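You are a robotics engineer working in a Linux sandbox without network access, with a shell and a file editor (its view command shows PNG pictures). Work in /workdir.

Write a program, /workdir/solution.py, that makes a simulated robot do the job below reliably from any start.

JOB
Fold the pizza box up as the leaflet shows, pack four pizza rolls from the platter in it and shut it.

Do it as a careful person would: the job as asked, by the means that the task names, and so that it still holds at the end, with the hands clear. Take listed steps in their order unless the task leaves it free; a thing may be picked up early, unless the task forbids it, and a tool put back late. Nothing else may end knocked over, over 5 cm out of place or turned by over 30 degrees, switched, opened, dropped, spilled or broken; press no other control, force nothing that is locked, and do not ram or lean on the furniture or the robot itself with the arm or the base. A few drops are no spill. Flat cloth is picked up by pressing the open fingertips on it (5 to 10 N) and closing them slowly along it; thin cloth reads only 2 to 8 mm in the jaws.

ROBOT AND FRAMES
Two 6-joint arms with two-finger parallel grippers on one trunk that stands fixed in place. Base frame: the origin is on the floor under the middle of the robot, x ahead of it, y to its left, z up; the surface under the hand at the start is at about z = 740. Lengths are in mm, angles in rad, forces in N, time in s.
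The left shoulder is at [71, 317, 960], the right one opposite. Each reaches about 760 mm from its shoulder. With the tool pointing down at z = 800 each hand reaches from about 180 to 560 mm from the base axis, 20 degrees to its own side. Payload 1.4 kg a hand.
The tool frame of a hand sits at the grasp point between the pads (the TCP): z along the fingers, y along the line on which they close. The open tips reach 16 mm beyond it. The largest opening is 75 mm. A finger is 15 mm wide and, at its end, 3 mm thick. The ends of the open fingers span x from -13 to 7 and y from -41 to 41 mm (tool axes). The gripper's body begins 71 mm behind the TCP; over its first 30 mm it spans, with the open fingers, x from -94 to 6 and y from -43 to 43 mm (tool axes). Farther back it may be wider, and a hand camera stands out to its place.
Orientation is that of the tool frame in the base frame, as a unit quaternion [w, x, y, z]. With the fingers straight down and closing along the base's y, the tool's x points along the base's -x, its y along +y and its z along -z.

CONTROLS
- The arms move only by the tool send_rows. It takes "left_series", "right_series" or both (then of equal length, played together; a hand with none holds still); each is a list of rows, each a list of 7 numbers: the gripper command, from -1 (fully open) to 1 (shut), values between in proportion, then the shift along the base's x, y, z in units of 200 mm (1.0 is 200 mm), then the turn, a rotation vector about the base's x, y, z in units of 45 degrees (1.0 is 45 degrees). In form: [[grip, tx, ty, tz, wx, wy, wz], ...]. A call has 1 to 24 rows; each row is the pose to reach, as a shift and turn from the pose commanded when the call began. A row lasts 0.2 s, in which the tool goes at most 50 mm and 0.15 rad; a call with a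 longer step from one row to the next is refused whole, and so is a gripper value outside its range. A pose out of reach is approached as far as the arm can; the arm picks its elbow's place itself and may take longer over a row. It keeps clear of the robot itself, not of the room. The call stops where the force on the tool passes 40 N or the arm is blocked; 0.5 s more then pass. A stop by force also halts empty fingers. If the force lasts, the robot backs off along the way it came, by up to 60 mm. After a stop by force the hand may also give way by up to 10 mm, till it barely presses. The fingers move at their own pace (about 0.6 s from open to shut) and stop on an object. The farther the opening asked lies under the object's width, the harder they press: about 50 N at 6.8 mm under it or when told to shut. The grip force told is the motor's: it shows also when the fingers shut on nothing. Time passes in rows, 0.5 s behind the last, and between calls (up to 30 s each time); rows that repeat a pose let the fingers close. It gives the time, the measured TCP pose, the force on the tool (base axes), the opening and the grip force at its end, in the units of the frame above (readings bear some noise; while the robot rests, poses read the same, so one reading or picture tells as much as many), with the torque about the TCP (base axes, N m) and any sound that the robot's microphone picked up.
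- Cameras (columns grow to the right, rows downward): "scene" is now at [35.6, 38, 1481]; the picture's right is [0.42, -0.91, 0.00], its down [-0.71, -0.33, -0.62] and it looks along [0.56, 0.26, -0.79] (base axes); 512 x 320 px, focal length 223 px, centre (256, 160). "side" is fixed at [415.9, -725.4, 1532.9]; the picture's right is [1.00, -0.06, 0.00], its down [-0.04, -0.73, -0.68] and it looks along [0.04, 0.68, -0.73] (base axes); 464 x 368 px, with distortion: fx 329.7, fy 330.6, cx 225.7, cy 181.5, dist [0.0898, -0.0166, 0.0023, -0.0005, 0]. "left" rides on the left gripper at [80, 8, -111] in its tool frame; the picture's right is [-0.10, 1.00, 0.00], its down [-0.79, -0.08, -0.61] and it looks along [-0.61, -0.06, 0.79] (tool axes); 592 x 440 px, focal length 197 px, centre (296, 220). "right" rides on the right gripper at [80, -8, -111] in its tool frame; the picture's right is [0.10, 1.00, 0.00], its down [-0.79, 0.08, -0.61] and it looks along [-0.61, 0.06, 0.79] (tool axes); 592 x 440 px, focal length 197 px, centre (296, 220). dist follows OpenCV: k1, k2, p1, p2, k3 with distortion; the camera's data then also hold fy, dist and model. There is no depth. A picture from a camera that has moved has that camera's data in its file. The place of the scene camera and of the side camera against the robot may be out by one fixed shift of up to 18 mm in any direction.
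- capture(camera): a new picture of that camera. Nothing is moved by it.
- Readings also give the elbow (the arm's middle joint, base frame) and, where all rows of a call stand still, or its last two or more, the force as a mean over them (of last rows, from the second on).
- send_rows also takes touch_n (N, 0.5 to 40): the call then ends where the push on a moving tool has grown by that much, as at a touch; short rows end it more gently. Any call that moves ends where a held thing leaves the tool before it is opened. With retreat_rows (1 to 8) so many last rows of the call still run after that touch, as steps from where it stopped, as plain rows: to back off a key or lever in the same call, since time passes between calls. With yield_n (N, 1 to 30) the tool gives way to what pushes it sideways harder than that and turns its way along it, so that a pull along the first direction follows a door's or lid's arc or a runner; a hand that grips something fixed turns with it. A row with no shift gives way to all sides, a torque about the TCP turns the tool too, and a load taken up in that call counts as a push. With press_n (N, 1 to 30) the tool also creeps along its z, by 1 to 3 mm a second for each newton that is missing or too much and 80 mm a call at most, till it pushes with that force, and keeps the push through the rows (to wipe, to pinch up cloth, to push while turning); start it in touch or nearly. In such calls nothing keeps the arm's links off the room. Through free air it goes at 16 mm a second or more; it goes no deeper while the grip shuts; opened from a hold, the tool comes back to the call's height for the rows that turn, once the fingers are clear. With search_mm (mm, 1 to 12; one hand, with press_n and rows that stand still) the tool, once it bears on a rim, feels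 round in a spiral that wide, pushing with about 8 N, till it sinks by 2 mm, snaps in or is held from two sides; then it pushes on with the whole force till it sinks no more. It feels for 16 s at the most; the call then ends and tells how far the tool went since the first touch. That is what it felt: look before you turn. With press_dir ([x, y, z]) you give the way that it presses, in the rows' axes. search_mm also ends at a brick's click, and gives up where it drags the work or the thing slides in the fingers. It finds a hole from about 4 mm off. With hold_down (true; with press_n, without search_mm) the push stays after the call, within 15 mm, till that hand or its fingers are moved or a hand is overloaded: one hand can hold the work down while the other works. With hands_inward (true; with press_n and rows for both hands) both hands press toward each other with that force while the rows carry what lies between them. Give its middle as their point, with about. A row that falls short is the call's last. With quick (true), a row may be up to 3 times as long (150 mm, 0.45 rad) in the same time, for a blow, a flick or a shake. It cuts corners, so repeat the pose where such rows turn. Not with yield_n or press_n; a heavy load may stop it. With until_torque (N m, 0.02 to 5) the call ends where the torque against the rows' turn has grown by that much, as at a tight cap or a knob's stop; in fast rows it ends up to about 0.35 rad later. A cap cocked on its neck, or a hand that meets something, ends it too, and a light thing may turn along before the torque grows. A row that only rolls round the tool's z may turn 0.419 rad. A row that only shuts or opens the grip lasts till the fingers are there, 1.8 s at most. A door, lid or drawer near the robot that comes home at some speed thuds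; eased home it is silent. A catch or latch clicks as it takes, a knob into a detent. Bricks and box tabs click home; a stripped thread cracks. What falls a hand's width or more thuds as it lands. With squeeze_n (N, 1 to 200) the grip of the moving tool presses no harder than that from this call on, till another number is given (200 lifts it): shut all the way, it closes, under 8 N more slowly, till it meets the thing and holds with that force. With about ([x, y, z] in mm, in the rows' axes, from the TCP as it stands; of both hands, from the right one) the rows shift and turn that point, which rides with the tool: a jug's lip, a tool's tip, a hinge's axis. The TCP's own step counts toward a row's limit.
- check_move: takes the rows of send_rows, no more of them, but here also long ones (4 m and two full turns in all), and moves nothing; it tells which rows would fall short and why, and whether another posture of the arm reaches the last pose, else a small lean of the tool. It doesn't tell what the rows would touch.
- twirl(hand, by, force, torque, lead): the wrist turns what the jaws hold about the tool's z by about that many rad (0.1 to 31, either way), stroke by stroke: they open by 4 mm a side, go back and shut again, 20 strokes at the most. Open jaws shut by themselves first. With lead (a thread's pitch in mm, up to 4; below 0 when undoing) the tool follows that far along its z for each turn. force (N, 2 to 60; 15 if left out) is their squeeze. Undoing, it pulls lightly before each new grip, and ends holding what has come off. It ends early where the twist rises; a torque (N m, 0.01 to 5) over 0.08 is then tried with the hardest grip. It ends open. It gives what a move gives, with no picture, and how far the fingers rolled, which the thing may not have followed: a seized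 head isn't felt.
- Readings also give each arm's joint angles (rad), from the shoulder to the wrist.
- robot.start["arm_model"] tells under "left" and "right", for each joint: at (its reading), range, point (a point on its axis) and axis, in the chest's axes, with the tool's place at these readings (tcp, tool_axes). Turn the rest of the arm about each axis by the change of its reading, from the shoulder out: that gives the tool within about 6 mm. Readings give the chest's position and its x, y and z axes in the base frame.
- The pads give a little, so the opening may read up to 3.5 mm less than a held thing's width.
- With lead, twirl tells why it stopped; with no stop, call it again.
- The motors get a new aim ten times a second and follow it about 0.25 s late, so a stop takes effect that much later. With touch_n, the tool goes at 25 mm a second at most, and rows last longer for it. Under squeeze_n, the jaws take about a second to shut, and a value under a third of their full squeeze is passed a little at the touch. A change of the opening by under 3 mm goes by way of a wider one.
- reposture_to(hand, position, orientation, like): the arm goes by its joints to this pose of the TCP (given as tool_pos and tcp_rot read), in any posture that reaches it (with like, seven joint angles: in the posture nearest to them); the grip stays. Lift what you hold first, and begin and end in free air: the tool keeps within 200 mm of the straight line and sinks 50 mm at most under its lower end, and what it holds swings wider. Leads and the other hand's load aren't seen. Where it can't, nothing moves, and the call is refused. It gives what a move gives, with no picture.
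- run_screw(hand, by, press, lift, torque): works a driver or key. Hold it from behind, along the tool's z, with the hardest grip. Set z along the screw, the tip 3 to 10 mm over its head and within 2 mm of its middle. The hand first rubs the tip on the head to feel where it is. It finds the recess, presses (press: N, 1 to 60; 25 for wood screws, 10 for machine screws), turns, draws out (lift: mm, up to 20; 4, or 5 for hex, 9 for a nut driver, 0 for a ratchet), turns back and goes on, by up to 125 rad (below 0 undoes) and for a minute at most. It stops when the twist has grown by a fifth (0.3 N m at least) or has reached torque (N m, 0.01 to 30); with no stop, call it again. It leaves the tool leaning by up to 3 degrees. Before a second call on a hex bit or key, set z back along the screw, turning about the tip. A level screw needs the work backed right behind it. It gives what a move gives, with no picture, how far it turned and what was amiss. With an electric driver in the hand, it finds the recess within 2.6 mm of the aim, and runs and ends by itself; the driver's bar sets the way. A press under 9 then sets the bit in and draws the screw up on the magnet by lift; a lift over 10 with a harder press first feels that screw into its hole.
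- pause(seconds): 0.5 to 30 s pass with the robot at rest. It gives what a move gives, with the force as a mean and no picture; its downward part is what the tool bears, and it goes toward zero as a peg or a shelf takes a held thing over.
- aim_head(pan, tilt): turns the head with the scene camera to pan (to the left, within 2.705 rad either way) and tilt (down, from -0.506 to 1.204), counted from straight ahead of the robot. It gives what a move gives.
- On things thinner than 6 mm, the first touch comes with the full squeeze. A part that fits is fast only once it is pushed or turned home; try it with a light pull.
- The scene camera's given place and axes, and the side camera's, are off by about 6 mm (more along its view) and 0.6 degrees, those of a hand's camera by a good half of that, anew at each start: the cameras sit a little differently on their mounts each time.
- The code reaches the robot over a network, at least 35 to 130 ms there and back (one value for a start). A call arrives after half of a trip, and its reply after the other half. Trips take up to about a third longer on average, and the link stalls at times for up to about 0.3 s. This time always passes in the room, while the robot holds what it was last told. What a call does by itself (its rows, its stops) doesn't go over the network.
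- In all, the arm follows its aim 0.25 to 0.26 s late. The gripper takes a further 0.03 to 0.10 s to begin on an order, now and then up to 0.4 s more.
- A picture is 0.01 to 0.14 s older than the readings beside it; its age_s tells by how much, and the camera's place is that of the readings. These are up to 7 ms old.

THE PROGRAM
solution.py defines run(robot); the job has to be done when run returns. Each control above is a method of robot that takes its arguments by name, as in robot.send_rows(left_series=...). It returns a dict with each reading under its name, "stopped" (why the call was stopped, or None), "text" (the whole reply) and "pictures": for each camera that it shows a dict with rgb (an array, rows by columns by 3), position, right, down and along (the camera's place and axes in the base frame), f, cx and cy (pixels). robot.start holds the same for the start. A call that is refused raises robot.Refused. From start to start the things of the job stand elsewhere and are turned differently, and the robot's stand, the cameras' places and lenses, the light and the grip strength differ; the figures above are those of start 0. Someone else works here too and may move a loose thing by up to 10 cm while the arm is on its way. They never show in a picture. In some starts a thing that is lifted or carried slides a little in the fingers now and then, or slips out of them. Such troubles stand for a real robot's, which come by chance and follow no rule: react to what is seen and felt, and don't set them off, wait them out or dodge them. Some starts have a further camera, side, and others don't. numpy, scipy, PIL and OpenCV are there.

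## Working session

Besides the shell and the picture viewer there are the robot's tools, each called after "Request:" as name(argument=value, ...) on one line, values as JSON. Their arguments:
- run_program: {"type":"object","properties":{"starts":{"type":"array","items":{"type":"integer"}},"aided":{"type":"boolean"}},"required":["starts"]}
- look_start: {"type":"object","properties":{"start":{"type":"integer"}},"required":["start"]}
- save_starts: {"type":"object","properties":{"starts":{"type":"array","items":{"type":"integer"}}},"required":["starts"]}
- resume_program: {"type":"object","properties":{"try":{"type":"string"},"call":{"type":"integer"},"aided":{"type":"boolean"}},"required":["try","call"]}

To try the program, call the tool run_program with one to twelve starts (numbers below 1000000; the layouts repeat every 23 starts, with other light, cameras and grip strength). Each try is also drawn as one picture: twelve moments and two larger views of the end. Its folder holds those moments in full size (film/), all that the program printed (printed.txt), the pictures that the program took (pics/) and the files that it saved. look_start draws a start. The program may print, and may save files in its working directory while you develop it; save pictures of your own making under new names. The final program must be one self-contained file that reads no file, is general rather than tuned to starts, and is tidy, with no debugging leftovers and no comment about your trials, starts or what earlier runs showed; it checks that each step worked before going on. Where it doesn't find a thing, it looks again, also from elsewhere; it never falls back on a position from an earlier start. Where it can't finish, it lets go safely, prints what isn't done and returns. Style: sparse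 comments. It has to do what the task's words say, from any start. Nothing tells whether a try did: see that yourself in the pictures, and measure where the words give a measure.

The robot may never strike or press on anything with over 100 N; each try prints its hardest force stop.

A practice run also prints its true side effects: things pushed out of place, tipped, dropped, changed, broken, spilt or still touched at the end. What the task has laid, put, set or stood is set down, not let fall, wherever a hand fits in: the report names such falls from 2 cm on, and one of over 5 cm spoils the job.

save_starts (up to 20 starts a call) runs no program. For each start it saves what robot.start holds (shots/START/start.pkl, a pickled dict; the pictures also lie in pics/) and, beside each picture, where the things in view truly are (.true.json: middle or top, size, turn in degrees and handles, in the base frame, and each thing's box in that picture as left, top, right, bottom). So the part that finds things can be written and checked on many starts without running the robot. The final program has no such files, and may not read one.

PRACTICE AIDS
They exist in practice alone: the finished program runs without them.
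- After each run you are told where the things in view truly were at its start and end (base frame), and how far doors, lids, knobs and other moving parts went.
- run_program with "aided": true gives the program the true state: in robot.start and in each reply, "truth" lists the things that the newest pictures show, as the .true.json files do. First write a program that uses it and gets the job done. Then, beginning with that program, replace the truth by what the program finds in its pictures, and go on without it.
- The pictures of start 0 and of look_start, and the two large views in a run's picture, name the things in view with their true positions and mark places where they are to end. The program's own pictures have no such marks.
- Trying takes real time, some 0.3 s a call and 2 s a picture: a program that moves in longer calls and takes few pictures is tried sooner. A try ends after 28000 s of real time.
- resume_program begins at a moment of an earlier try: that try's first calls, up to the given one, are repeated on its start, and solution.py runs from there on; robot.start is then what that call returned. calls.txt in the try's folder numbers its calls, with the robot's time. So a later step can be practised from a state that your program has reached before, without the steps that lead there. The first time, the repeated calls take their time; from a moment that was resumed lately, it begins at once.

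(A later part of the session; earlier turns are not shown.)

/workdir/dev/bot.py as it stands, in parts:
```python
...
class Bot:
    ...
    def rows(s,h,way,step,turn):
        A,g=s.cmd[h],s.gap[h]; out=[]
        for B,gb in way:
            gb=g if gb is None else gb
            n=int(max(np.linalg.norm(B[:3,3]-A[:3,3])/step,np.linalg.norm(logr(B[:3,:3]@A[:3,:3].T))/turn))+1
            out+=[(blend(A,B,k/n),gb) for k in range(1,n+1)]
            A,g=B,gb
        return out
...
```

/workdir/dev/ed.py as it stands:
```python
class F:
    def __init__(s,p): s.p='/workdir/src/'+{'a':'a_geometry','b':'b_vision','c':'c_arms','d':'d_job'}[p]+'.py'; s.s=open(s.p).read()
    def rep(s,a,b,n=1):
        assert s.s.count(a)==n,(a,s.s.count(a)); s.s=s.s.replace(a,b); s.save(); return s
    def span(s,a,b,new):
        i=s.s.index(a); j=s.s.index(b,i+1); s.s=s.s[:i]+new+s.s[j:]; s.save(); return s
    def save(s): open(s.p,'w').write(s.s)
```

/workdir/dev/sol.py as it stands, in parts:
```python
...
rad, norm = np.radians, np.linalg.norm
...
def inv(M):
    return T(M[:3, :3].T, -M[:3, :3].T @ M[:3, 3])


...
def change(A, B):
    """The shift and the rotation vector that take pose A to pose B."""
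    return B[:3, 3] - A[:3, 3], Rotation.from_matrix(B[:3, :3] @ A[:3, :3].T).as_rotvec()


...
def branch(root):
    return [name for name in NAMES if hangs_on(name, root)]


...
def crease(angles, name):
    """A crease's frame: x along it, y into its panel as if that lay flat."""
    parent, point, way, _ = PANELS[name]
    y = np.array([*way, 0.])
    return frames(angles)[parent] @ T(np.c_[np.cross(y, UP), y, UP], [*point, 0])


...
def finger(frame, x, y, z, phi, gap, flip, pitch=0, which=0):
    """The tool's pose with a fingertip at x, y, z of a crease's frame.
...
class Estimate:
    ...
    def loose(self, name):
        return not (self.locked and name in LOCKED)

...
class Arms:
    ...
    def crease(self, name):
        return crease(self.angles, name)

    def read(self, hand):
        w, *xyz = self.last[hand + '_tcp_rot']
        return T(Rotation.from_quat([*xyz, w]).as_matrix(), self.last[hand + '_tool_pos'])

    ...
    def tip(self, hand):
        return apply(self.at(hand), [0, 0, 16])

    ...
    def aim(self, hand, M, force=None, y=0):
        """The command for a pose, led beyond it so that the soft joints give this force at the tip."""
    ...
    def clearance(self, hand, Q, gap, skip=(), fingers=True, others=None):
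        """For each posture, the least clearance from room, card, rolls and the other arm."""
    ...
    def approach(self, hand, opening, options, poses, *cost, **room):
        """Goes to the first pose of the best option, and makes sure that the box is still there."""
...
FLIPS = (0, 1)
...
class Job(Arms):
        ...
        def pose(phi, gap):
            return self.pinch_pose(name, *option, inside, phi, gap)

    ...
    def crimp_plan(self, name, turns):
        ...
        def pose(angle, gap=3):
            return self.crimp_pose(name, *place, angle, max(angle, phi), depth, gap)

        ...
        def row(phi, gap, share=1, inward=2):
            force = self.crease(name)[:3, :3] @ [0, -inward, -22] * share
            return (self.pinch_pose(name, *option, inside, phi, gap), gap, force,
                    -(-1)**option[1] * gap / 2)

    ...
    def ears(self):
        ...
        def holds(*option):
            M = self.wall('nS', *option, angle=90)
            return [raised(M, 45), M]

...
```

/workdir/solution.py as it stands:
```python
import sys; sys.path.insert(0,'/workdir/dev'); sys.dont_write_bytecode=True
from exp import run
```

```bash
cd /workdir && cat src/a_geometry.py
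```

```text
"""Folds a pizza box from its flat blank, packs four rolls in it and shuts it.

Lengths are in mm. The box frame stands on the table under the middle of the base panel, X toward
the front wall and Y toward the near side. In panel names n is near and f is far; S is a side,
FE and BE are ears, FW, WT and IW make the front wall, BW is the back wall, W a wing, FL the flap.
"""
import copy
import re
from itertools import product

import cv2
import numpy as np
from scipy.ndimage import map_coordinates
from scipy.spatial.transform import Rotation

HANDS = LEFT, RIGHT = 'left', 'right'
TABLE = 740
UP = np.array([0, 0, 1.])
DOWN = np.diag([-1., 1, -1])
rad, norm = np.radians, np.linalg.norm


class Stuck(Exception):
    """A step cannot go on as things stand."""


# ---- Rigid motions

def rotv(w):
    angle = np.sqrt(np.dot(w, w))
    if angle < 1e-12:
        return np.eye(3)
    x, y, z = np.asarray(w) / angle
    K = np.array([[0, -z, y], [z, 0, -x], [-y, x, 0]])
    return np.eye(3) + np.sin(angle) * K + (1 - np.cos(angle)) * K @ K


def rx(deg):
    return rotv([rad(deg), 0, 0])


def ry(deg):
    return rotv([0, rad(deg), 0])


def rz(deg):
    return rotv([0, 0, rad(deg)])


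def T(R=None, p=(0, 0, 0)):
    M = np.eye(4)
    M[:3, 3] = p
    if R is not None:
        M[:3, :3] = R
    return M


def inv(M):
    return T(M[:3, :3].T, -M[:3, :3].T @ M[:3, 3])


def apply(M, points):
    return np.asarray(points, float) @ M[:3, :3].T + M[:3, 3]


def about(point, w):
    R = rotv(w)
    return T(R, point - R @ point)


def change(A, B):
    """The shift and the rotation vector that take pose A to pose B."""
    return B[:3, 3] - A[:3, 3], Rotation.from_matrix(B[:3, :3] @ A[:3, :3].T).as_rotvec()


def apart(A, B, mm, angle):
    """How many steps of this length or this turn lie between two poses."""
    shift, turn = change(A, B)
    return max(norm(shift) / mm, norm(turn) / angle)


def between(A, B, mm, angle):
    shift, turn = change(A, B)
    count = int(apart(A, B, mm, angle)) + 1
    return [T(rotv(t * turn) @ A[:3, :3], A[:3, 3] + t * shift)
            for t in np.arange(1, count + 1) / count]


def x_y_yaw(M):
    return M[0, 3], M[1, 3], np.arctan2(M[1, 0], M[0, 0])


def raised(M, dz):
    return T(None, [0, 0, dz]) @ M


def drawn_back(M, distance):
    return M @ T(None, [0, 0, -distance])


def polar(r, deg):
    return r * np.array([np.cos(rad(deg)), np.sin(rad(deg))])


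# ---- The arms

SIGN = {LEFT: -1, RIGHT: 1}
LIMITS = np.array([[-2.583, 3.019], [-1.535, 2.059], [.035, 3.054],
                   [-1.535, 1.535], [.035, 3.106], [-2.059, 2.059]])
STIFFNESS = np.array([80, 80, 80, 10, 10, 10])
UPPER_ARM, FOREARM, CRANK = 264., np.hypot(245, 60), np.arctan2(60, 245)
PARKED = {hand: T(DOWN, [215, -610 * SIGN[hand], 950]) for hand in HANDS}


def other(hand):
    return RIGHT if hand == LEFT else LEFT


def links(hand, Q):
    """For each posture in Q, the frames of the six links and of the tool."""
    s, Q = SIGN[hand], np.atleast_2d(Q).T
    A, out = np.eye(4), []
    for offset, axis, angle in (([60, -300 * s, 960], 2, s * Q[0]), ([20, 0, 0], 1, Q[1]),
                                ([0, 0, 264], 1, Q[2] - np.pi / 2),
                                ([245, 0, 60], 1, Q[3] - np.pi / 2),
                                ([0, 0, -74], 0, -s * (Q[4] - np.pi / 2)),
                                ([0, 0, 0], 2, -s * Q[5])):
        M = np.tile(T(None, offset), (len(angle), 1, 1))
        i, j = (axis + 1) % 3, (axis + 2) % 3
        M[:, i, i] = M[:, j, j] = np.cos(angle)
        M[:, j, i], M[:, i, j] = np.sin(angle), -np.sin(angle)
        A = A @ M
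        out.append(A)
    return out + [A @ T(DOWN, [-44, 0, -166.3])]


def fk(hand, q):
    return links(hand, q)[6][0]


def joint_axes(hand, q):
    """The tool's pose, and a point on and the direction of each joint's axis."""
    s, F = SIGN[hand], np.array(links(hand, q))[:, 0]
    local = [[0, 0, s], [0, 1, 0], [0, 1, 0], [0, 1, 0], [-s, 0, 0], [0, 0, -s]]
    return F[6], F[:6, :3, 3], np.einsum('nij,nj->ni', F[:6, :3, :3], local)


def ik(hand, M):
    """The joint angles for a pose and their least margin to a limit, below 0 out of reach."""
    s = SIGN[hand]
    wrist = apply(M, [-44, 0, -166.3]) - [60, -300 * s, 960]
    swing = np.arctan2(wrist[1], wrist[0])
    B = rotv([0, 0, -swing]) @ M[:3, :3] @ DOWN
    lean = np.arcsin(np.clip(-B[1, 2], -1, 1))
    pitch, roll = np.arctan2(B[0, 2], B[2, 2]), np.arctan2(B[1, 0], B[1, 1])
    r, z = np.hypot(*wrist[:2]) - 20 + 74 * np.sin(pitch), wrist[2] + 74 * np.cos(pitch)
    span = np.hypot(r, z)
    bend = np.arccos(np.clip((span**2 - UPPER_ARM**2 - FOREARM**2)
                             / (2 * UPPER_ARM * FOREARM), -1, 1))
    shoulder = np.arctan2(r, z) - np.arctan2(FOREARM * np.sin(bend),
                                             UPPER_ARM + FOREARM * np.cos(bend))
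    elbow = bend + CRANK
    q = np.array([s * swing, shoulder, elbow, pitch - shoulder - elbow + np.pi,
                  np.pi / 2 - s * lean, -s * roll])
    return q, min((q - LIMITS[:, 0]).min(), (LIMITS[:, 1] - q).min(),
                  (UPPER_ARM + FOREARM - 8 - span) / 100)


def postures(hand, poses):
    Q, margins = zip(*(ik(hand, M) for M in poses))
    return np.array(Q), min(margins)


def within_reach(hand, M):
    """A pose near M that keeps off the joint limits and off the stretched elbow."""
    q = ik(hand, M)[0]
    low = LIMITS[:, 0] + [.02, .02, .5, .02, .02, .02]
    q += max(low[2] - q[2], 0) * np.array([0, -.5, 1, -.5, 0, 0])
    return fk(hand, np.clip(q, low, LIMITS[:, 1] - .02))


def gravity_load(hand, q):
    """The weight's torque on the four middle joints, less its usual value."""
    _, points, axes = joint_axes(hand, q)
    F, torque = links(hand, q), np.zeros(6)
    for i, centre, kg in ((1, [0, 0, 132], 1.3), (2, [122, 0, 55], 1.), (3, [0, 0, -50], .45),
                          (4, [0, 0, -10], .4), (5, [-10, 0, -75], .75)):
        moment = np.cross(apply(F[i][0], centre) - points[:i + 1], [0, 0, -9.81e-3 * kg])
        torque[:i + 1] += (moment * axes[:i + 1]).sum(1)
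    return torque[1:5] - [10.5, 5, 0, 0]


def beads(a, b, radius, count):
    return [[*c, radius] for c in np.linspace(a, b, count)]


def finger_beads(gap):
    out = []
    for side, (x0, x1, z, r, count) in product((-1, 1), (
            (-4, 4, 13.5, 2.5, 2), (-16, 3, 0, 3.5, 3),
            (-31, 0, -20, 6.5, 3), (-48, -5, -40, 12, 3))):
        y = side * (gap / 2 + .8 * r)
        out += beads([x0, y, z], [x1, y, z], r, count)
    return out


ARM_BEADS = [(1, beads([0, 0, 60], [0, 0, 264], 45, 5)),
             (2, beads([0, 0, 0], [50, 0, 60], 45, 2) + beads([90, 0, 60], [245, 0, 60], 40, 5)),
             (3, beads([0, 0, 0], [60, 0, -25], 42, 2) + beads([70, 0, -74], [0, 0, -74], 38, 3)),
             (6, beads([-44, 0, -166], [-44, 0, -110], 34, 3)
              + beads([20, 0, -128], [85, 0, -118], 21, 4)
              + [b for y in (-32, 0, 32) for b in beads([-78, y, -76], [-10, y, -76], 18, 3)])]
FINGER_BEADS = len(finger_beads(0))


def spheres(hand, Q, gap):
    """Spheres that fill the arm in each posture: their centres and radii, the fingers last."""
    F, centres, radii = links(hand, Q), [], []
    for i, part in ARM_BEADS + [(6, finger_beads(gap))]:
        part = np.array(part, float)
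        centres.append(np.einsum('nij,kj->nki', F[i][:, :3, :3], part[:, :3])
                       + F[i][:, None, :3, 3])
        radii.append(part[:, 3])
    return np.concatenate(centres, 1), np.concatenate(radii)


def clear_of_room(P, r, leaflet):
    """Clearance from the robot's own trunk and from the leaflet, which leans back from its foot."""
    P, r = P[:, 5:], r[5:]
    gaps = [norm(np.maximum(np.maximum(low - P, P - high), 0), axis=-1) for low, high in
            np.array([[[-300, -430, 0], [180, 430, 880]], [[-100, -90, 880], [90, 90, 1600]]])]
    for x, y in leaflet:
        gaps.append(np.hypot(np.maximum(.97 * (x - P[..., 0] + .25 * (P[..., 2] - TABLE)), 0),
                             np.maximum(abs(P[..., 1] - y) - 20, 0)))
    return (np.min(gaps, 0) - r).min(1)


def clear_of_arm(P, r, P2, r2):
    keep = r > 10
    keep[-FINGER_BEADS::FINGER_BEADS // 2] = True
    distance = norm(P[:, keep, None] - P2[:, None, keep], axis=-1)
    return (distance - r[keep, None] - r2[keep]).min((1, 2))


# ---- The blank

def mirrored(half):
    return half + [(x, -y) for x, y in half[::-1]]


def blank():
    """For each panel: its parent, a point on its crease, the way from there into it, its outline."""
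    panels = {
        'base': (None, (0, 0), (1, 0), mirrored([(96.6, 91.6), (-96.6, 91.6)])),
        'FW': ('base', (96.6, 0), (1, 0), mirrored([(144.7, 92.5), (96.6, 92.5)])),
        'WT': ('FW', (144.7, 0), (1, 0), mirrored([(151.3, 88.5), (144.7, 88.5)])),
        'IW': ('WT', (151.3, 0), (1, 0), mirrored([(196.5, 33), (199.5, 35), (199.5, 66.5),
                                                   (196.5, 68.5), (196.5, 86.5), (151.3, 88.5)])),
        'BW': ('base', (-96.6, 0), (-1, 0), mirrored([(-96.6, 91.6), (-144.7, 91.6)])),
        'LID': ('BW', (-144.7, 0), (-1, 0), mirrored([(-144.7, 87), (-328, 87)])),
        'FL': ('LID', (-328, 0), (-1, 0), mirrored([(-328, 81.5), (-367.3, 71)]))}
    for side, m in (('n', 1), ('f', -1)):
        for name, parent, point, way, outline in (
                ('S', 'base', (0, 91.6), (0, 1),
                 [(93.2, 91.6), (93.2, 140), (-93.4, 140), (-93.4, 91.6)]),
                ('FE', side + 'S', (93.2, 116), (1, 0),
                 [(93.2, 94.9), (152.5, 94.9), (152.5, 127.3), (133.5, 137.9), (93.2, 137.9)]),
                ('BE', side + 'S', (-93.4, 116), (-1, 0),
                 [(-93.4, 138), (-130, 138), (-149, 127.5), (-149, 94.7), (-93.4, 94.7)]),
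                ('W', 'LID', (-236, 87), (0, 1),
                 [(-150, 87), (-153, 96), (-159, 104), (-169, 112.5), (-180, 119.5),
                  (-196, 126.8), (-305, 126.8), (-321.5, 87)])):
            panels[side + name] = (parent, (point[0], m * point[1]), (way[0], m * way[1]),
                                   [(x, m * y) for x, y in outline][::m])
    return panels


PANELS = blank()
NAMES = list(PANELS)
HINGES = NAMES[1:]
FLAT = np.zeros(len(HINGES))
SLOTS = [[(87.5, m * 32), (87.5, m * 68.5), (91.4, m * 68.5), (91.4, m * 32)][::m] for m in (1, -1)]
WIDTH = {'nS': 48.3, 'fS': 48.3, 'nW': 39.8, 'fW': 39.8, 'FL': 39.3}
LOCKED = dict(FW=89.6, WT=80, IW=100, nFE=90, fFE=90, nS=88.7, fS=88.7)


def hangs_on(name, root):
    return name is not None and (name == root or hangs_on(PANELS[name][0], root))


def branch(root):
    return [name for name in NAMES if hangs_on(name, root)]


def frames(angles):
    """For each panel, the map from the flat blank, whose middle plane is z = 0, to the box frame."""
    F = {'base': T(None, [0, 0, 1.5])}
    for name, angle in zip(HINGES, angles):
        parent, point, (x, y), _ = PANELS[name]
        F[name] = F[parent] @ about([*point, 0], [y * angle, -x * angle, 0])
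    return F


def crease(angles, name):
    """A crease's frame: x along it, y into its panel as if that lay flat."""
    parent, point, way, _ = PANELS[name]
    y = np.array([*way, 0.])
    return frames(angles)[parent] @ T(np.c_[np.cross(y, UP), y, UP], [*point, 0])


def hull(outline):
    """A panel as half planes: outward normals and offsets."""
    corners = cv2.convexHull(np.float32(outline))[:, 0].astype(float)
    sides = np.roll(corners, -1, 0) - corners
    normals = np.c_[sides[:, 1], -sides[:, 0]] / norm(sides, axis=1)[:, None]
    normals *= np.sign(((corners - corners.mean(0)) * normals).sum(1))[:, None]
    return normals, (normals * corners).sum(1)


def edge_points():
    """Points on the cut edges and along the front wall's top: place, normal, panel, whether cut."""
    out = [([146.2, y, 0], [1, 0, 0], NAMES.index('FW'), False) for y in np.arange(-86, 87, 4.)]
    for i, (name, (parent, _, _, outline)) in enumerate(PANELS.items()):
        creases = [PANELS[c][1:3] for c in HINGES if name in (c, PANELS[c][0])]
        for ring in map(np.array, [outline] + (SLOTS if parent is None else [])):
            for a, b in zip(ring, np.roll(ring, -1, 0)):
                if any(abs((a - point) @ way) + abs((b - point) @ way) < .1
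                       for point, way in creases):
                    continue
                count, (x, y) = int(norm(b - a) / 4), (b - a) / norm(b - a)
                out += [([*(a + (b - a) * (k + .5) / count), 0], [y, -x, 0], i, True)
                        for k in range(count)]
    return map(np.array, zip(*out))


HULLS = [hull(PANELS[name][3]) for name in NAMES]
EDGE_POINT, EDGE_NORMAL, EDGE_PANEL, EDGE_CUT = edge_points()
EDGE_WHEN_LOCKED = ~np.isin(np.array(NAMES)[EDGE_PANEL], ['base', 'WT', 'IW', 'nFE', 'fFE'])
MOVED_BY = np.array([[hangs_on(name, hinge) for hinge in HINGES] for name in NAMES])


def clear_of_card(P, B, angles, skip):
    """Distance from the table and from the panels."""
    F, distance = frames(angles), P[..., 2] - B[2, 3]
    for name, (normals, offsets) in zip(NAMES, HULLS):
        if name not in skip:
            X = apply(inv(B @ F[name]), P)
            outside = np.maximum((X[..., :2] @ normals.T - offsets).max(-1), 0)
            distance = np.minimum(distance, np.hypot(outside, X[..., 2]) - 1.5)
    return distance


def finger(frame, x, y, z, phi, gap, flip, pitch=0, which=0):
    """The tool's pose with a fingertip at x, y, z of a crease's frame.

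    The hand stands at phi degrees over that frame's y and closes across the crease. The tip is
    that of the outer finger (which = 1) or of the inner one (-1), or the point between them (0).
    A pitch over 0 leans the hand along the crease, away from its camera's side.
    """
    R = rx(phi - 90) @ rz(180 * flip) @ ry(pitch) @ DOWN
    corner = np.clip(.5 - 60 * R[2, 0], -7, 6) if pitch else .5
    return frame @ T(R, [x, y, z] - R @ [corner, which * (-1)**flip * gap / 2, 16])


def over(X, Y, z, azimuth, lean=0):
    """The tool's pose with its tip over a point of the box frame, leaning along its own x."""
    return finger(T(rz(azimuth), [X, Y, 0]), 0, 0, z, 90, 0, 0, lean)


def lasting(peak, seconds=1):
    """The angle that a crease springs back to when it has been held so long at this one."""
    return peak * (.6 - .1 * np.exp(-seconds / 3))
```

```bash
cd /workdir && sed -n 1,65p src/b_vision.py; sed -n 104,415p src/b_vision.py
```

```text
# ---- Seeing

FINGERTIPS = np.array([[5.6, 38.5, 15.6], [5.6, -38.5, 15.6]])


def camera_pose(picture):
    U, _, V = np.linalg.svd(np.c_[picture['right'], picture['down'], picture['along']])
    return T(U @ V, picture['position'])


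def project(picture, P):
    return (P[..., :2] / np.maximum(P[..., 2:], 1) * picture['f']
            + [picture['cx'] - .5, picture['cy'] - .5])


def from_above(picture, C, mask, xs, ys, z):
    """A mask of the picture as it lies on the level z; rows go along y, columns along x."""
    grid = np.stack(np.meshgrid(xs, ys, [z]), -1)[:, :, 0]
    pixels = np.float32(project(picture, apply(inv(C), grid)))
    return cv2.remap(np.uint8(mask), pixels, None, cv2.INTER_NEAREST)


def table_and_card(rgb):
    """Masks of the blue table and of whitish things, whatever the colour cast."""
    R, G, B = cv2.GaussianBlur(np.float32(rgb), (0, 0), 1.2).transpose(2, 0, 1)
    level = np.percentile(R, 97)
    white = (R >= .85 * min(level, 249)) & (R <= max(np.percentile(R, 60), 249))
    blue, green = (B - R) / (B + R + 10), (G - (R + B) / 2) / (G + 10)
    if white.any():
        blue, green = blue - np.median(blue[white]), green - np.median(green[white])
    return ((blue > .1) & (B > .3 * level),
            (blue < .085) & (blue > -.11) & (abs(green) < .05) & (R > .45 * level))


def orange(rgb):
    R, G, B = cv2.GaussianBlur(np.float32(rgb), (0, 0), .8).transpose(2, 0, 1)
    mask = np.uint8(((R - B) / (R + B + 20) > .22) & (R > 1.12 * G))
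    return cv2.morphologyEx(mask, cv2.MORPH_CLOSE, np.ones((3, 3)))


def table_edge(picture, C):
    xs = np.arange(170, 520, 2.)
    blue = from_above(picture, C, table_and_card(picture['rgb'])[0], xs,
                      np.arange(-600, 400, 5.), TABLE - 28)
    blue = cv2.morphologyEx(blue, cv2.MORPH_OPEN, np.ones((3, 11)))
    rows = blue[blue.any(1)]
    if len(rows) < 30:
        raise Stuck("the table's edge is not to be seen")
    return np.percentile(xs[rows.argmax(1)], 40)


def leaflet_foot(picture, C, edge, box, rolls):
    """Points along the near edge of what is white and is neither the blank nor the platter."""
    xs, ys = np.arange(edge + 250, 1000, 4.), np.arange(-700, 500, 4.)
    grid = np.stack(np.meshgrid(xs, ys, [TABLE]), -1)[:, :, 0]
    X, Y, _ = apply(inv(box), grid).transpose(2, 0, 1)
    white = from_above(picture, C, table_and_card(picture['rgb'])[1], xs, ys, TABLE)
    white[(X > -385) & (X < 215) & (abs(Y) < 155)] = 0
    for xy in rolls:
        white[norm(grid[..., :2] - xy, axis=-1) < 75] = 0
    white = cv2.morphologyEx(white, cv2.MORPH_OPEN, np.ones((13, 13)))
    bands = white.reshape(-1, 10, len(xs)).any(1)
    return [(xs[band.argmax()], y) for band, y in zip(bands, ys[5::10]) if band.any()]


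def locate(picture, hidden, C, angles, around, reach, turn):
    """The likeliest places of the box by colour: rows of a score up to 1, x, y and yaw."""
    on, ring = card_and_ring(angles)
    P, layer = np.vstack([on, ring]), np.repeat([0, 1], [len(on), len(ring)])
    table, card = (mask & (hidden == 0) for mask in table_and_card(picture['rgb']))
    value = np.float32([card - 3. * table, 1.5 * table - .7 * card]) / (len(on) + 1.5 * len(ring))
    value, Ci, size = np.pad(value, ((0, 0), (1, 1), (1, 1))), inv(C), hidden.shape[::-1]

    def rate(centre, reach, step, turn, turn_step):
        d = np.arange(-reach, reach + .1, step)
        xy = np.stack(np.meshgrid(d, d), -1).reshape(-1, 2) + centre[:2]
        origins, out = np.float32(apply(Ci, np.c_[xy, np.full(len(xy), TABLE)])), []
        for yaw in centre[2] + rad(np.arange(-turn, turn + .1, turn_step)):
            turned = np.float32(P @ (Ci[:3, :3] @ rotv([0, 0, yaw])).T)
            u = np.clip(project(picture, origins[:, None] + turned) + 1.5, 0, np.add(size, 1))
            u = u.astype(int)
            out.append(np.c_[value[layer, u[..., 1], u[..., 0]].sum(1), xy, np.full(len(xy), yaw)])
        return np.vstack(out)

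    rated, best = rate(np.array(around), reach, 14, turn, 5), []
    for _ in range(4):
        top = rated[rated[:, 0].argmax(), 1:]
        fine = rate(top, 12, 4, 4.5, 1.5)
        best.append(fine[fine[:, 0].argmax()])
        rated = rated[norm((rated[:, 1:] - top) * [1, 1, 150], axis=1) > 40]
    return sorted(best, key=lambda row: -row[0])


def fingertip_pixel(picture, mount, tip):
    """The end of the dark finger near this point of the tool frame, or None."""
    end, shaft = project(picture, apply(inv(mount), [tip, tip + [-5, 0, -20]]))
    along = (end - shaft) / norm(end - shaft)
    across = np.array([-along[1], along[0]])
    a, b = np.arange(-22, 16, .25), np.arange(-16, 16, .25)
    X = end + a[:, None, None] * along + b[None, :, None] * across
    grey = map_coordinates(np.float32(picture['rgb'].max(2)), [X[..., 1], X[..., 0]], order=1)
    dark, light = np.percentile(grey, 3), np.median(grey[-30:])
    count, labels = cv2.connectedComponents(np.uint8(grey < (dark + light) / 2))
    if count < 2 or light - dark < 50:
        return None
    blob = labels == np.bincount(labels[0], minlength=count)[1:].argmax() + 1
    i, width = np.where(blob.any(1))[0].max(), blob.sum(1)
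    if not 25 <= i <= len(a) - 8 or width[i - 10] > 30 or width[i - 24] > 48 or width[i - 8] < 8:
        return None
    return end + a[i] * along + b[np.where(blob[i - 5:i + 1])[1]].mean() * across


def hand_eye(pictures, mount):
    """The camera's place on the hand, from where it shows the open fingertips, or None."""
    seen = [[u for u in (fingertip_pixel(p, mount, tip) for p in pictures) if u is not None]
            for tip in FINGERTIPS]
    if not all(seen):
        return None
    seen, shift = np.array([np.median(u, 0) for u in seen]), np.zeros(3)

    def error(shift):
        return (project(pictures[0], apply(inv(T(None, shift) @ mount), FINGERTIPS)) - seen).ravel()

    for _ in range(4):
        slope = np.array([error(shift + .1 * e) - error(shift) for e in np.eye(3)]).T * 10
        shift -= np.linalg.lstsq(slope, error(shift), rcond=None)[0]
    return T(None, shift) @ mount if abs(error(shift)).max() < 1.5 else None


def own_hand(picture, mount, gap):
    """A mask of what the gripper hides from its own camera."""
    mask, y = np.zeros(picture['rgb'].shape[:2], np.uint8), gap / 2
    for side, part in product((1, -1), (
            [(6, -9, -114), (6, 21, -114), (6, 22, -90), (6, -9, -90)],
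            [(6, -9, -96), (6, 31, -95), (6, 43, -78), (6, 37, -58), (6, -9, -58)],
            [(6, y - 1, 18), (6, y + 4, 18), (-8, y - 1, 17), (6, y + 22, -48),
             (6, y + 22, -75), (6, y - 2, -64), (-52, y - 1, -56)])):
        corners = project(picture, apply(inv(mount), np.multiply(part, [1, side, 1])))
        cv2.fillConvexPoly(mask, cv2.convexHull(np.int32(corners)), 1)
    return cv2.dilate(mask, np.ones((7, 7)))


def ray_hits(panel_poses, eye, P):
    """For rays from the eye through P: how far behind P they meet each panel."""
    out, length = np.full((len(P), len(NAMES)), np.inf), norm(P - eye, axis=1)
    for i, (A, (normals, offsets)) in enumerate(zip(panel_poses, HULLS)):
        start, way = (eye - A[:3, 3]) @ A[:3, :3], (P - eye) @ A[:3, :3]
        t = -start[2] / (way[:, 2] + 1e-9)
        hit = (t > 0) & ((start[:2] + t[:, None] * way[:, :2]) @ normals.T < offsets).all(1)
        out[hit, i] = ((t - 1) * length)[hit]
    out[np.arange(len(P)), EDGE_PANEL] = np.inf
    return out.min(1)


def edges_seen(panel_poses, eye, edge, back):
    """The edges' near and far rims, tangents and outward ways; which show, which against the table."""
    A = panel_poses[EDGE_PANEL]
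    P = np.einsum('nij,nj->ni', A[:, :3, :3], EDGE_POINT) + A[:, :3, 3]
    N, Z = np.einsum('nij,nj->ni', A[:, :3, :3], EDGE_NORMAL), A[:, :3, 2]
    view = (eye - P) / norm(eye - P, axis=1)[:, None]
    facing = (Z * view).sum(1)
    half = 1.5 * Z * np.sign(facing)[:, None]
    near = P + half
    far = np.where(((N * view).sum(1) > 0)[:, None], P - half, near)
    tangent = np.cross(Z, N)
    outward = np.cross(tangent, view)
    outward *= (np.sign((outward * N).sum(1)) / (norm(outward, axis=1) + 1e-9))[:, None]
    behind = ray_hits(panel_poses, eye, far + 1.5 * outward)
    ground = eye[0] + view[:, 0] * (TABLE - eye[2]) / np.maximum(view[:, 2], 1e-3)
    free = np.isinf(behind) & (ground > edge) & (ground < back)
    free |= (behind < 5) & (abs(facing) > .2)
    return near, far, tangent, outward, ray_hits(panel_poses, eye, near) > -3, free


class View:
    """A picture of a hand's camera, made ready for finding the card's edges."""

    def __init__(self, hand, q, picture, hidden):
        self.hand, self.q, self.picture, self.hidden = hand, q, picture, hidden
        rgb = np.float32(picture['rgb'])
        R, _, B = cv2.GaussianBlur(rgb, (0, 0), 1).transpose(2, 0, 1)
        cast = np.median((B / (R + 1))[-40:-5, 270:320])
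        blue = np.maximum(B / cast - 1.06 * R, 0)
        self.grey = np.maximum(cv2.GaussianBlur(rgb[..., 0], (0, 0), .7) - 1.3 * blue, 0)
        dark = np.uint8((blue < .12 * R + 1) & (rgb.max(2) < .42 * np.percentile(self.grey, 85)))
        dark = cv2.morphologyEx(dark, cv2.MORPH_OPEN, np.ones((6, 6)))
        rolls = cv2.morphologyEx(orange(rgb), cv2.MORPH_OPEN, np.ones((13, 13)))
        self.covered = hidden | cv2.dilate(dark | rolls, np.ones((7, 7)))

    def search(self, pixels, normals, reach, free):
        """Along each normal: the best edge's offset and strength, and whether the place shows."""
        t = np.arange(-np.ceil(reach.max()) - 1, np.ceil(reach.max()) + 1.1, .5)
        X = pixels[:, None] + t[None, :, None] * normals[:, None]
        grey = map_coordinates(self.grey, [X[..., 1], X[..., 0]], order=1, cval=np.nan)
        shows = map_coordinates(self.covered, [X[..., 1], X[..., 0]], order=0, cval=1)[:, 1:-1] == 0
        step = np.nan_to_num(2 * (grey[:, :-2] - grey[:, 2:]) / (grey[:, :-2] + grey[:, 2:] + 20))
        step, t = np.where(free[:, None], step, abs(step)) * shows, t[1:-1]
        weight = np.exp(-.5 * (t / reach[:, None])**2) * (abs(t) <= reach[:, None])
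        k = np.clip((np.sqrt(np.maximum(step, 0)) * weight).argmax(1), 1, len(t) - 2)
        a, b, c = (step[np.arange(len(k)), k + j] for j in (-1, 0, 1))
        shows = shows[:, len(t) // 2]
        found = (b > np.where(free, .06, .035)) & (b >= .9 * np.maximum(a, c)) & (a > 0) & (c > 0)
        fine = np.clip(.25 * (a - c) / np.minimum(a - 2 * b + c, -1e-6), -.5, .5)
        return t[k] + fine, b * (found & shows), shows


def arm_states(first, end):
    return {hand: np.arange(first, end) + 18 + 24 * i for i, hand in enumerate(HANDS)}


STATES, ANGLES = 66, np.arange(4, 18)
OFFSET, PLAY, CAMERA = arm_states(0, 6), arm_states(6, 12), arm_states(12, 15)
SHIFT, TILT, SAG = arm_states(15, 18), arm_states(18, 20), arm_states(20, 24)
PLAY_SPREAD = rad([.2, .15, .2, .45, .45, .35])
TILT_CENTRE = [400, 0, 760]


class Estimate:
    """A Kalman filter of the box's x, y, yaw and level, of its creases and of the arms' errors."""

    def __init__(self):
        self.x, spread = np.zeros(STATES), np.full(STATES, 1e-3)
        self.x[2:4], spread[:4] = [np.pi / 2, TABLE], [18, 18, .04, 1.5]
        for hand in HANDS:
            spread[OFFSET[hand]], spread[PLAY[hand]] = rad([.8, .8, .8, 3, 2, 3.5]), PLAY_SPREAD
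            spread[CAMERA[hand]], spread[SHIFT[hand]], spread[TILT[hand]] = rad(.4), 15, rad(.5)
            spread[SAG[hand]] = rad([.04, .05, .25, .3])
            self.x[SAG[hand]], self.x[TILT[hand]] = rad([.04, .06, .85, .85]), rad([0, -.6])
        spread[SHIFT[RIGHT][:2]] = 1
        self.P = np.diag(spread**2)
        self.eye, self.last_q, self.locked, self.edge, self.leaflet = {}, {}, False, 0, []
        self.fitting = self.showing = np.zeros(len(NAMES))
        self.count = self.share = self.surprise = 0

    def box(self, x=None):
        x = self.x if x is None else x
        return T(rotv([0, 0, x[2]]), x[[0, 1, 3]])

    def angle(self, name):
        return np.degrees(self.x[ANGLES[HINGES.index(name)]])

    def guess(self, name, deg, spread):
        i = ANGLES[HINGES.index(name)]
        self.P[i] = self.P[:, i] = 0
        self.x[i], self.P[i, i] = rad(deg), rad(spread)**2

    def lock(self):
        self.locked = True
        for name, deg in LOCKED.items():
            self.guess(name, deg, .2)

    def shake(self, mm, deg):
        self.P[[0, 1, 2], [0, 1, 2]] += [mm**2, mm**2, rad(deg)**2]

    def place(self, x_y_yaw, mm, deg):
        self.x[:3] = x_y_yaw
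        self.P[:3] = self.P[:, :3] = 0
        self.shake(mm, deg)

    def joint_error(self, hand, q, x=None):
        x = self.x if x is None else x
        return x[OFFSET[hand]] + x[PLAY[hand]] + np.r_[0, x[SAG[hand]] * gravity_load(hand, q), 0]

    def footing(self, hand, x):
        return T(None, x[SHIFT[hand]]) @ about(TILT_CENTRE, [*x[TILT[hand]], 0])

    def tool(self, hand, q):
        """Where the tool truly is at these readings."""
        return self.footing(hand, self.x) @ fk(hand, q + self.joint_error(hand, q))

    def reading(self, hand, M):
        """The pose that is read when the tool truly is at M."""
        q = ik(hand, inv(self.footing(hand, self.x)) @ M)[0]
        return fk(hand, q - self.joint_error(hand, q))

    def camera(self, hand, q, x=None):
        """The camera's true pose; also the tool's, and the joints' axes."""
        x = self.x if x is None else x
        A, points, axes = joint_axes(hand, q + self.joint_error(hand, q, x))
        M = self.footing(hand, x)
        A = M @ A
        C = about(A[:3, 3], A[:3, :3] @ x[CAMERA[hand]]) @ A @ self.eye[hand]
        return C, A, apply(M, points), axes @ M[:3, :3].T

    def moved(self, hand, q):
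        """Forgets the joints' play as far as they have turned, and lets the creases drift."""
        i, turned = PLAY[hand], abs(q - self.last_q.get(hand, q))
        kept = np.ones(STATES)
        kept[i] = np.exp(-turned / .15 - turned.max())
        self.x *= kept
        self.P *= np.outer(kept, kept)
        self.P[i, i] += PLAY_SPREAD**2 * (1 - kept[i]**2)
        self.P[ANGLES, ANGLES] += rad(.5)**2 * (self.x[ANGLES] > .1) * list(map(self.loose, HINGES))
        self.last_q[hand] = q

    def loose(self, name):
        return not (self.locked and name in LOCKED)

    def expected_edges(self, view, x):
        """For each edge point in view: its panel, pixel, normal, width, freedom, weight, Jacobian."""
        hand, picture, B, F = view.hand, view.picture, self.box(x), frames(x[ANGLES])
        C, A, points, axes = self.camera(hand, view.q, x)
        Ci, poses = inv(C), np.array([B @ F[name] for name in NAMES])
        back = min(self.leaflet, default=[np.inf])[0]
        near, far, tangent, outward, seen, free = edges_seen(poses, C[:3, 3], self.edge, back)
        Pc = apply(Ci, near)
        u = project(picture, Pc)
        seen &= EDGE_WHEN_LOCKED if self.locked else EDGE_CUT
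        seen &= (Pc[:, 2] > 25) & ((u > 2) & (u < np.subtract(view.grey.shape[::-1], 3))).all(1)
        t = project(picture, apply(Ci, near + .5 * tangent)) - u
        length = norm(t, axis=1) + 1e-9
        n = np.c_[t[:, 1], -t[:, 0]] / length[:, None]
        n *= np.sign(((project(picture, apply(Ci, near + .5 * outward)) - u) * n).sum(1))[:, None]
        width = np.maximum(((project(picture, apply(Ci, far)) - u) * n).sum(1), 0)
        depth = np.maximum(Pc[:, 2:], 1)
        slope = np.c_[n, -(n * Pc[:, :2]).sum(1) / depth[:, 0]] * picture['f'] / depth @ C[:3, :3].T
        moment = np.cross(near, slope)

        def turning(points, axes):
            return moment @ axes.T - slope @ np.cross(axes, points).T

        creases = [(apply(pose, [*PANELS[name][1], 0]),
                    pose[:3, :3] @ np.cross([*PANELS[name][2], 0], UP))
                   for pose, name in zip(poses[1:], HINGES)]
        J = np.zeros((len(u), STATES))
        J[:, [0, 1, 3]], J[:, 2:3] = slope, turning(B[None, :3, 3], UP[None])
        J[:, ANGLES] = turning(*map(np.array, zip(*creases))) * MOVED_BY[EDGE_PANEL]
        J[:, OFFSET[hand]] = J[:, PLAY[hand]] = -turning(points, axes)
        J[:, CAMERA[hand]] = -turning(A[:3, 3], A[:3, :3].T)
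        J[:, SHIFT[hand]], J[:, TILT[hand]] = -slope, -turning(TILT_CENTRE, np.eye(3)[:2])
        J[:, SAG[hand]] = J[:, OFFSET[hand][1:5]] * gravity_load(hand, view.q)
        return [a[seen] for a in (EDGE_PANEL, u, n, width, free, np.minimum(2 * length, 1), J)]

    def updated(self, view, skip=(), start=None):
        """A copy that is fitted to the view's edges, and the merit of that fit."""
        new = copy.deepcopy(self)
        new.count = new.share = 0
        x, P, information = (self.x if start is None else start).copy(), self.P, np.linalg.inv(self.P)
        used = np.array([not any(hangs_on(name, root) for root in skip) for name in NAMES])
        for softness in (1000, 400, 150, 60, 25, 10, 4, 2, 1, 1):
            panel, u, n, width, free, weight, J = self.expected_edges(view, x)
            if len(u) < 10:
                return new, 0
            reach = np.clip(3 * np.sqrt(abs(((J @ P) * J).sum(1))) + 1.5 + width / 2, 2, 45)
            if start is not None:
                reach = np.minimum(reach, 6 + width / 2)
            offset, strength, shows = view.search(u + n * width[:, None] / 2, n, reach, free)
            found, dx = (strength > 0) & used[panel], np.zeros(STATES)
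            for _ in range(4):
                miss = offset + width / 2 - J @ dx
                miss = np.where(abs(miss - width) < abs(miss), miss - width, miss)
                w = found * weight / (1 + (miss / np.maximum(reach / 4, .6))**2)
                w /= 2 * softness * (1 + .3 * width)
                hessian = information + J.T @ (J * w[:, None])
                dx += np.linalg.solve(hessian, J.T @ (w * miss) - information @ (x + dx - self.x))
            x, P = x + dx, np.linalg.inv(hessian)
        new.x, new.P = x, (P + P.T) / 2
        fits, shows = found & (abs(miss) < 1.2), shows & used[panel]
        new.fitting, new.showing = (np.bincount(panel, w, len(NAMES)) for w in (fits, shows))
        new.count = fits.sum()
        new.share = new.count / max(new.count + (shows & ~fits) @ np.where(free, 1, .4), 1)
        new.surprise = (x - self.x) @ information @ (x - self.x)
        return new, new.count * (1.5 - .5 / max(new.share, .1)) - .3 * new.surprise

    def score(self, view, **degrees):
        """How well the view shows the outline with these creases at these angles."""
        x = self.x.copy()
        for name, deg in degrees.items():
            x[ANGLES[HINGES.index(name)]] = rad(deg)
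        _, u, n, width, free, weight, _ = self.expected_edges(view, x)
        if not len(u):
            return 0
        offset, strength, shows = view.search(u + n * width[:, None] / 2, n, 2.5 + width / 2, free)
        near = np.exp(-np.maximum(abs(offset) - width / 2, 0)**2 / 8)
        return weight @ (np.minimum(strength / .12, 1) * near - .5 * shows)
```

```bash
cd /workdir && cat > tmp/e2.py <<'E'
import sys; sys.path.insert(0,'dev')
from ed import F
a,b,c,d=map(F,'abcd')
a.rep('"""For each panel: its parent, a point on its crease, the way from there into it, its outline."""','"""For each panel: its parent, a point on its crease, the way into it, its outline."""')
a.rep('"""For each panel, the map from the flat blank, whose middle plane is z = 0, to the box frame."""','"""For each panel, the map from the flat blank (middle plane z = 0) to the box frame."""')
b.rep('"""The edges\' near and far rims, tangents and outward ways; which show, which against the table."""','"""The edges\' two rims, tangents and outward ways; which show, and which against the table."""')
b.rep('"""For each edge point in view: its panel, pixel, normal, width, freedom, weight, Jacobian."""','"""For each edge point in view: panel, pixel, normal, width, freedom, weight, Jacobian."""')
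b.rep("        x, P, information = (self.x if start is None else start).copy(), self.P, np.linalg.inv(self.P)\n","        x, P = (self.x if start is None else start).copy(), self.P\n        information = np.linalg.inv(P)\n")
c.rep('"""The command for a pose, led beyond it so that the soft joints give this force at the tip."""','"""The command for a pose, led beyond it so that the soft joints give this force."""')
c.rep('''            series = [[float(v) for v in (np.clip(1 - gap / 37.5, -1, 1), *shift / 200, *w / rad(45))]
                      for M, gap in rows[:size] for shift, w in [change(self.command[hand], M)]]
''','''            series = [self.row(hand, M, gap) for M, gap in rows[:size]]
''')
c.rep('''    def play(self, hand''','''    def row(self, hand, M, gap):
        shift, turn = change(self.command[hand], M)
        return [float(v) for v in (np.clip(1 - gap / 37.5, -1, 1), *shift / 200, *turn / rad(45))]

    def play(self, hand''')
c.rep("        return self.play(hand, [(self.aim(hand, M, *push), gap) for M, gap, *push in way], **options)\n","        commands = [(self.aim(hand, M, *push), gap) for M, gap, *push in way]\n        return self.play(hand, commands, **options)\n")
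c.rep('"""Postures that lead to a command through free air, and the clearance they have to spare."""','"""Postures that lead to a command through free air, and their spare clearance."""')
c.rep('"""Up to 1 for poses that are well within reach and clear; minus infinity if they won\'t do."""','"""Up to 1 for poses well within reach and clear; minus infinity if they won\'t do."""')
c.rep("            if new.loose(name) and (name in self.unsure or showing >= 12 and fitting < .3 * showing):\n","            amiss = showing >= 12 and fitting < .3 * showing\n            if new.loose(name) and (name in self.unsure or amiss):\n")
d.rep('"""Grips a lifted panel, bends it far over and holds it there; False if the fingers missed."""','"""Grips a lifted panel, bends it far over and holds it; False if the fingers missed."""')
d.rep("        *place, phi, turn = self.approach(RIGHT, 30, *self.crimp_plan(name, turns), skip=branch(name))\n","        *place, phi, turn = self.approach(RIGHT, 30, *self.crimp_plan(name, turns),\n                                          skip=branch(name))\n")
d.rep('"""How far a standing panel\'s edge lies outside its crease, and the pinning finger inside."""','"""How far a standing panel\'s edge lies outside its crease, and the pinning tip inside."""')
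d.rep('"""The right hand holds the box; the left lifts the front wall and rolls it over the ears."""','"""The right hand holds the box; the left rolls the front wall up and over the ears."""')
d.rep("            return finger(self.crease('FW'), 0, *inner, phi, norm(span), flip, pitch, -1), norm(span)\n","            gap = norm(span)\n            return finger(self.crease('FW'), 0, *inner, phi, gap, flip, pitch, -1), gap\n")
d.rep("        options = [(X, *o) for X, flip in ((-66, 0), (-50, 1)) for o in product([flip], (0, -15, 15, -30))]\n","        options = [(X, flip, pitch) for X, flip in ((-66, 0), (-50, 1))\n                   for pitch in (0, -15, 15, -30)]\n")
d.rep('''        hold = holds(*self.approach(RIGHT, wide, options, holds, lambda X, flip, pitch: abs(pitch) / 200,
                                    gap=wide, others=Q))[1]''','''        hold = holds(*self.approach(RIGHT, wide, options, holds,
                                    lambda X, flip, pitch: abs(pitch) / 200, gap=wide, others=Q))[1]''')
d.rep("        flip, = self.approach(RIGHT, 34, product(FLIPS), lambda flip: [pose(flip, 90), pose(flip, 30)])\n","        flip, = self.approach(RIGHT, 34, product(FLIPS),\n                              lambda flip: [pose(flip, 90), pose(flip, 30)])\n")
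d.rep('"""The pose with the shut fingers on the lid\'s outside, at these angles of back wall and lid."""','"""The shut fingers on the lid\'s outside, at these angles of back wall and lid."""')
E
python3 tmp/e2.py && dev/mk && awk 'length>100 {print FILENAME":"FNR": "$0}' src/*.py; grep -l '"dist"' runs/07*/pics/*.json shots/*/pics/*.json | grep -v side | head -3; python3 - <<'E'
import re
s=open('/workdir/dev/sol.py').read()
for n in set(re.findall(r'def (\w+)',s))|set(re.findall(r'^([A-Z_]{3,})\b',s,re.M)):
    if len(re.findall(r'\b'+n+r'\b',s))<2: print('unused',n)
E
nproc; time (seq 0 22 | OMP_NUM_THREADS=1 xargs -P 8 -n 3 python3 dev/dry.py 2>&1 | cut -c1-200 | tail -30)
```

```text
unused run
2
  squeeze nW
  shift [ 360. -110.] 0
All done.
  calls 336 rows 1861 cpu 35
layout 9 [ 496. -313.] 9 edge 314 rolls 4
  shift [ 391. -212.] 0
  squeeze nS
  squeeze nW
  shift [ 386. -137.] 0
  shift [386. -84.] 0
All done.
  calls 340 rows 1755 cpu 80
layout 10 [ 496. -164.] 9 edge 348 rolls 4
  shift [ 403. -190.] 0
  shift [ 427. -190.] 0
  squeeze nS
  shift [ 403. -190.] 0
  shift [ 439. -190.] 0
  squeeze nW
  shift [420. -76.] 0
  shift [420. -50.] 0
All done.
  calls 365 rows 1977 cpu 98
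layout 11 [ 427. -237.] 11 edge 246 rolls 4
  shift [ 391. -190.] 0
  squeeze nS
  squeeze nW
  shift [ 360. -110.] 0
All done.
  calls 334 rows 1832 cpu 22
real	3m22.282s
user	6m34.659s
sys	0m1.288s
```

```bash
cd /workdir && dev/mk final && wc -l solution.py
```

```text
2012 solution.py
```

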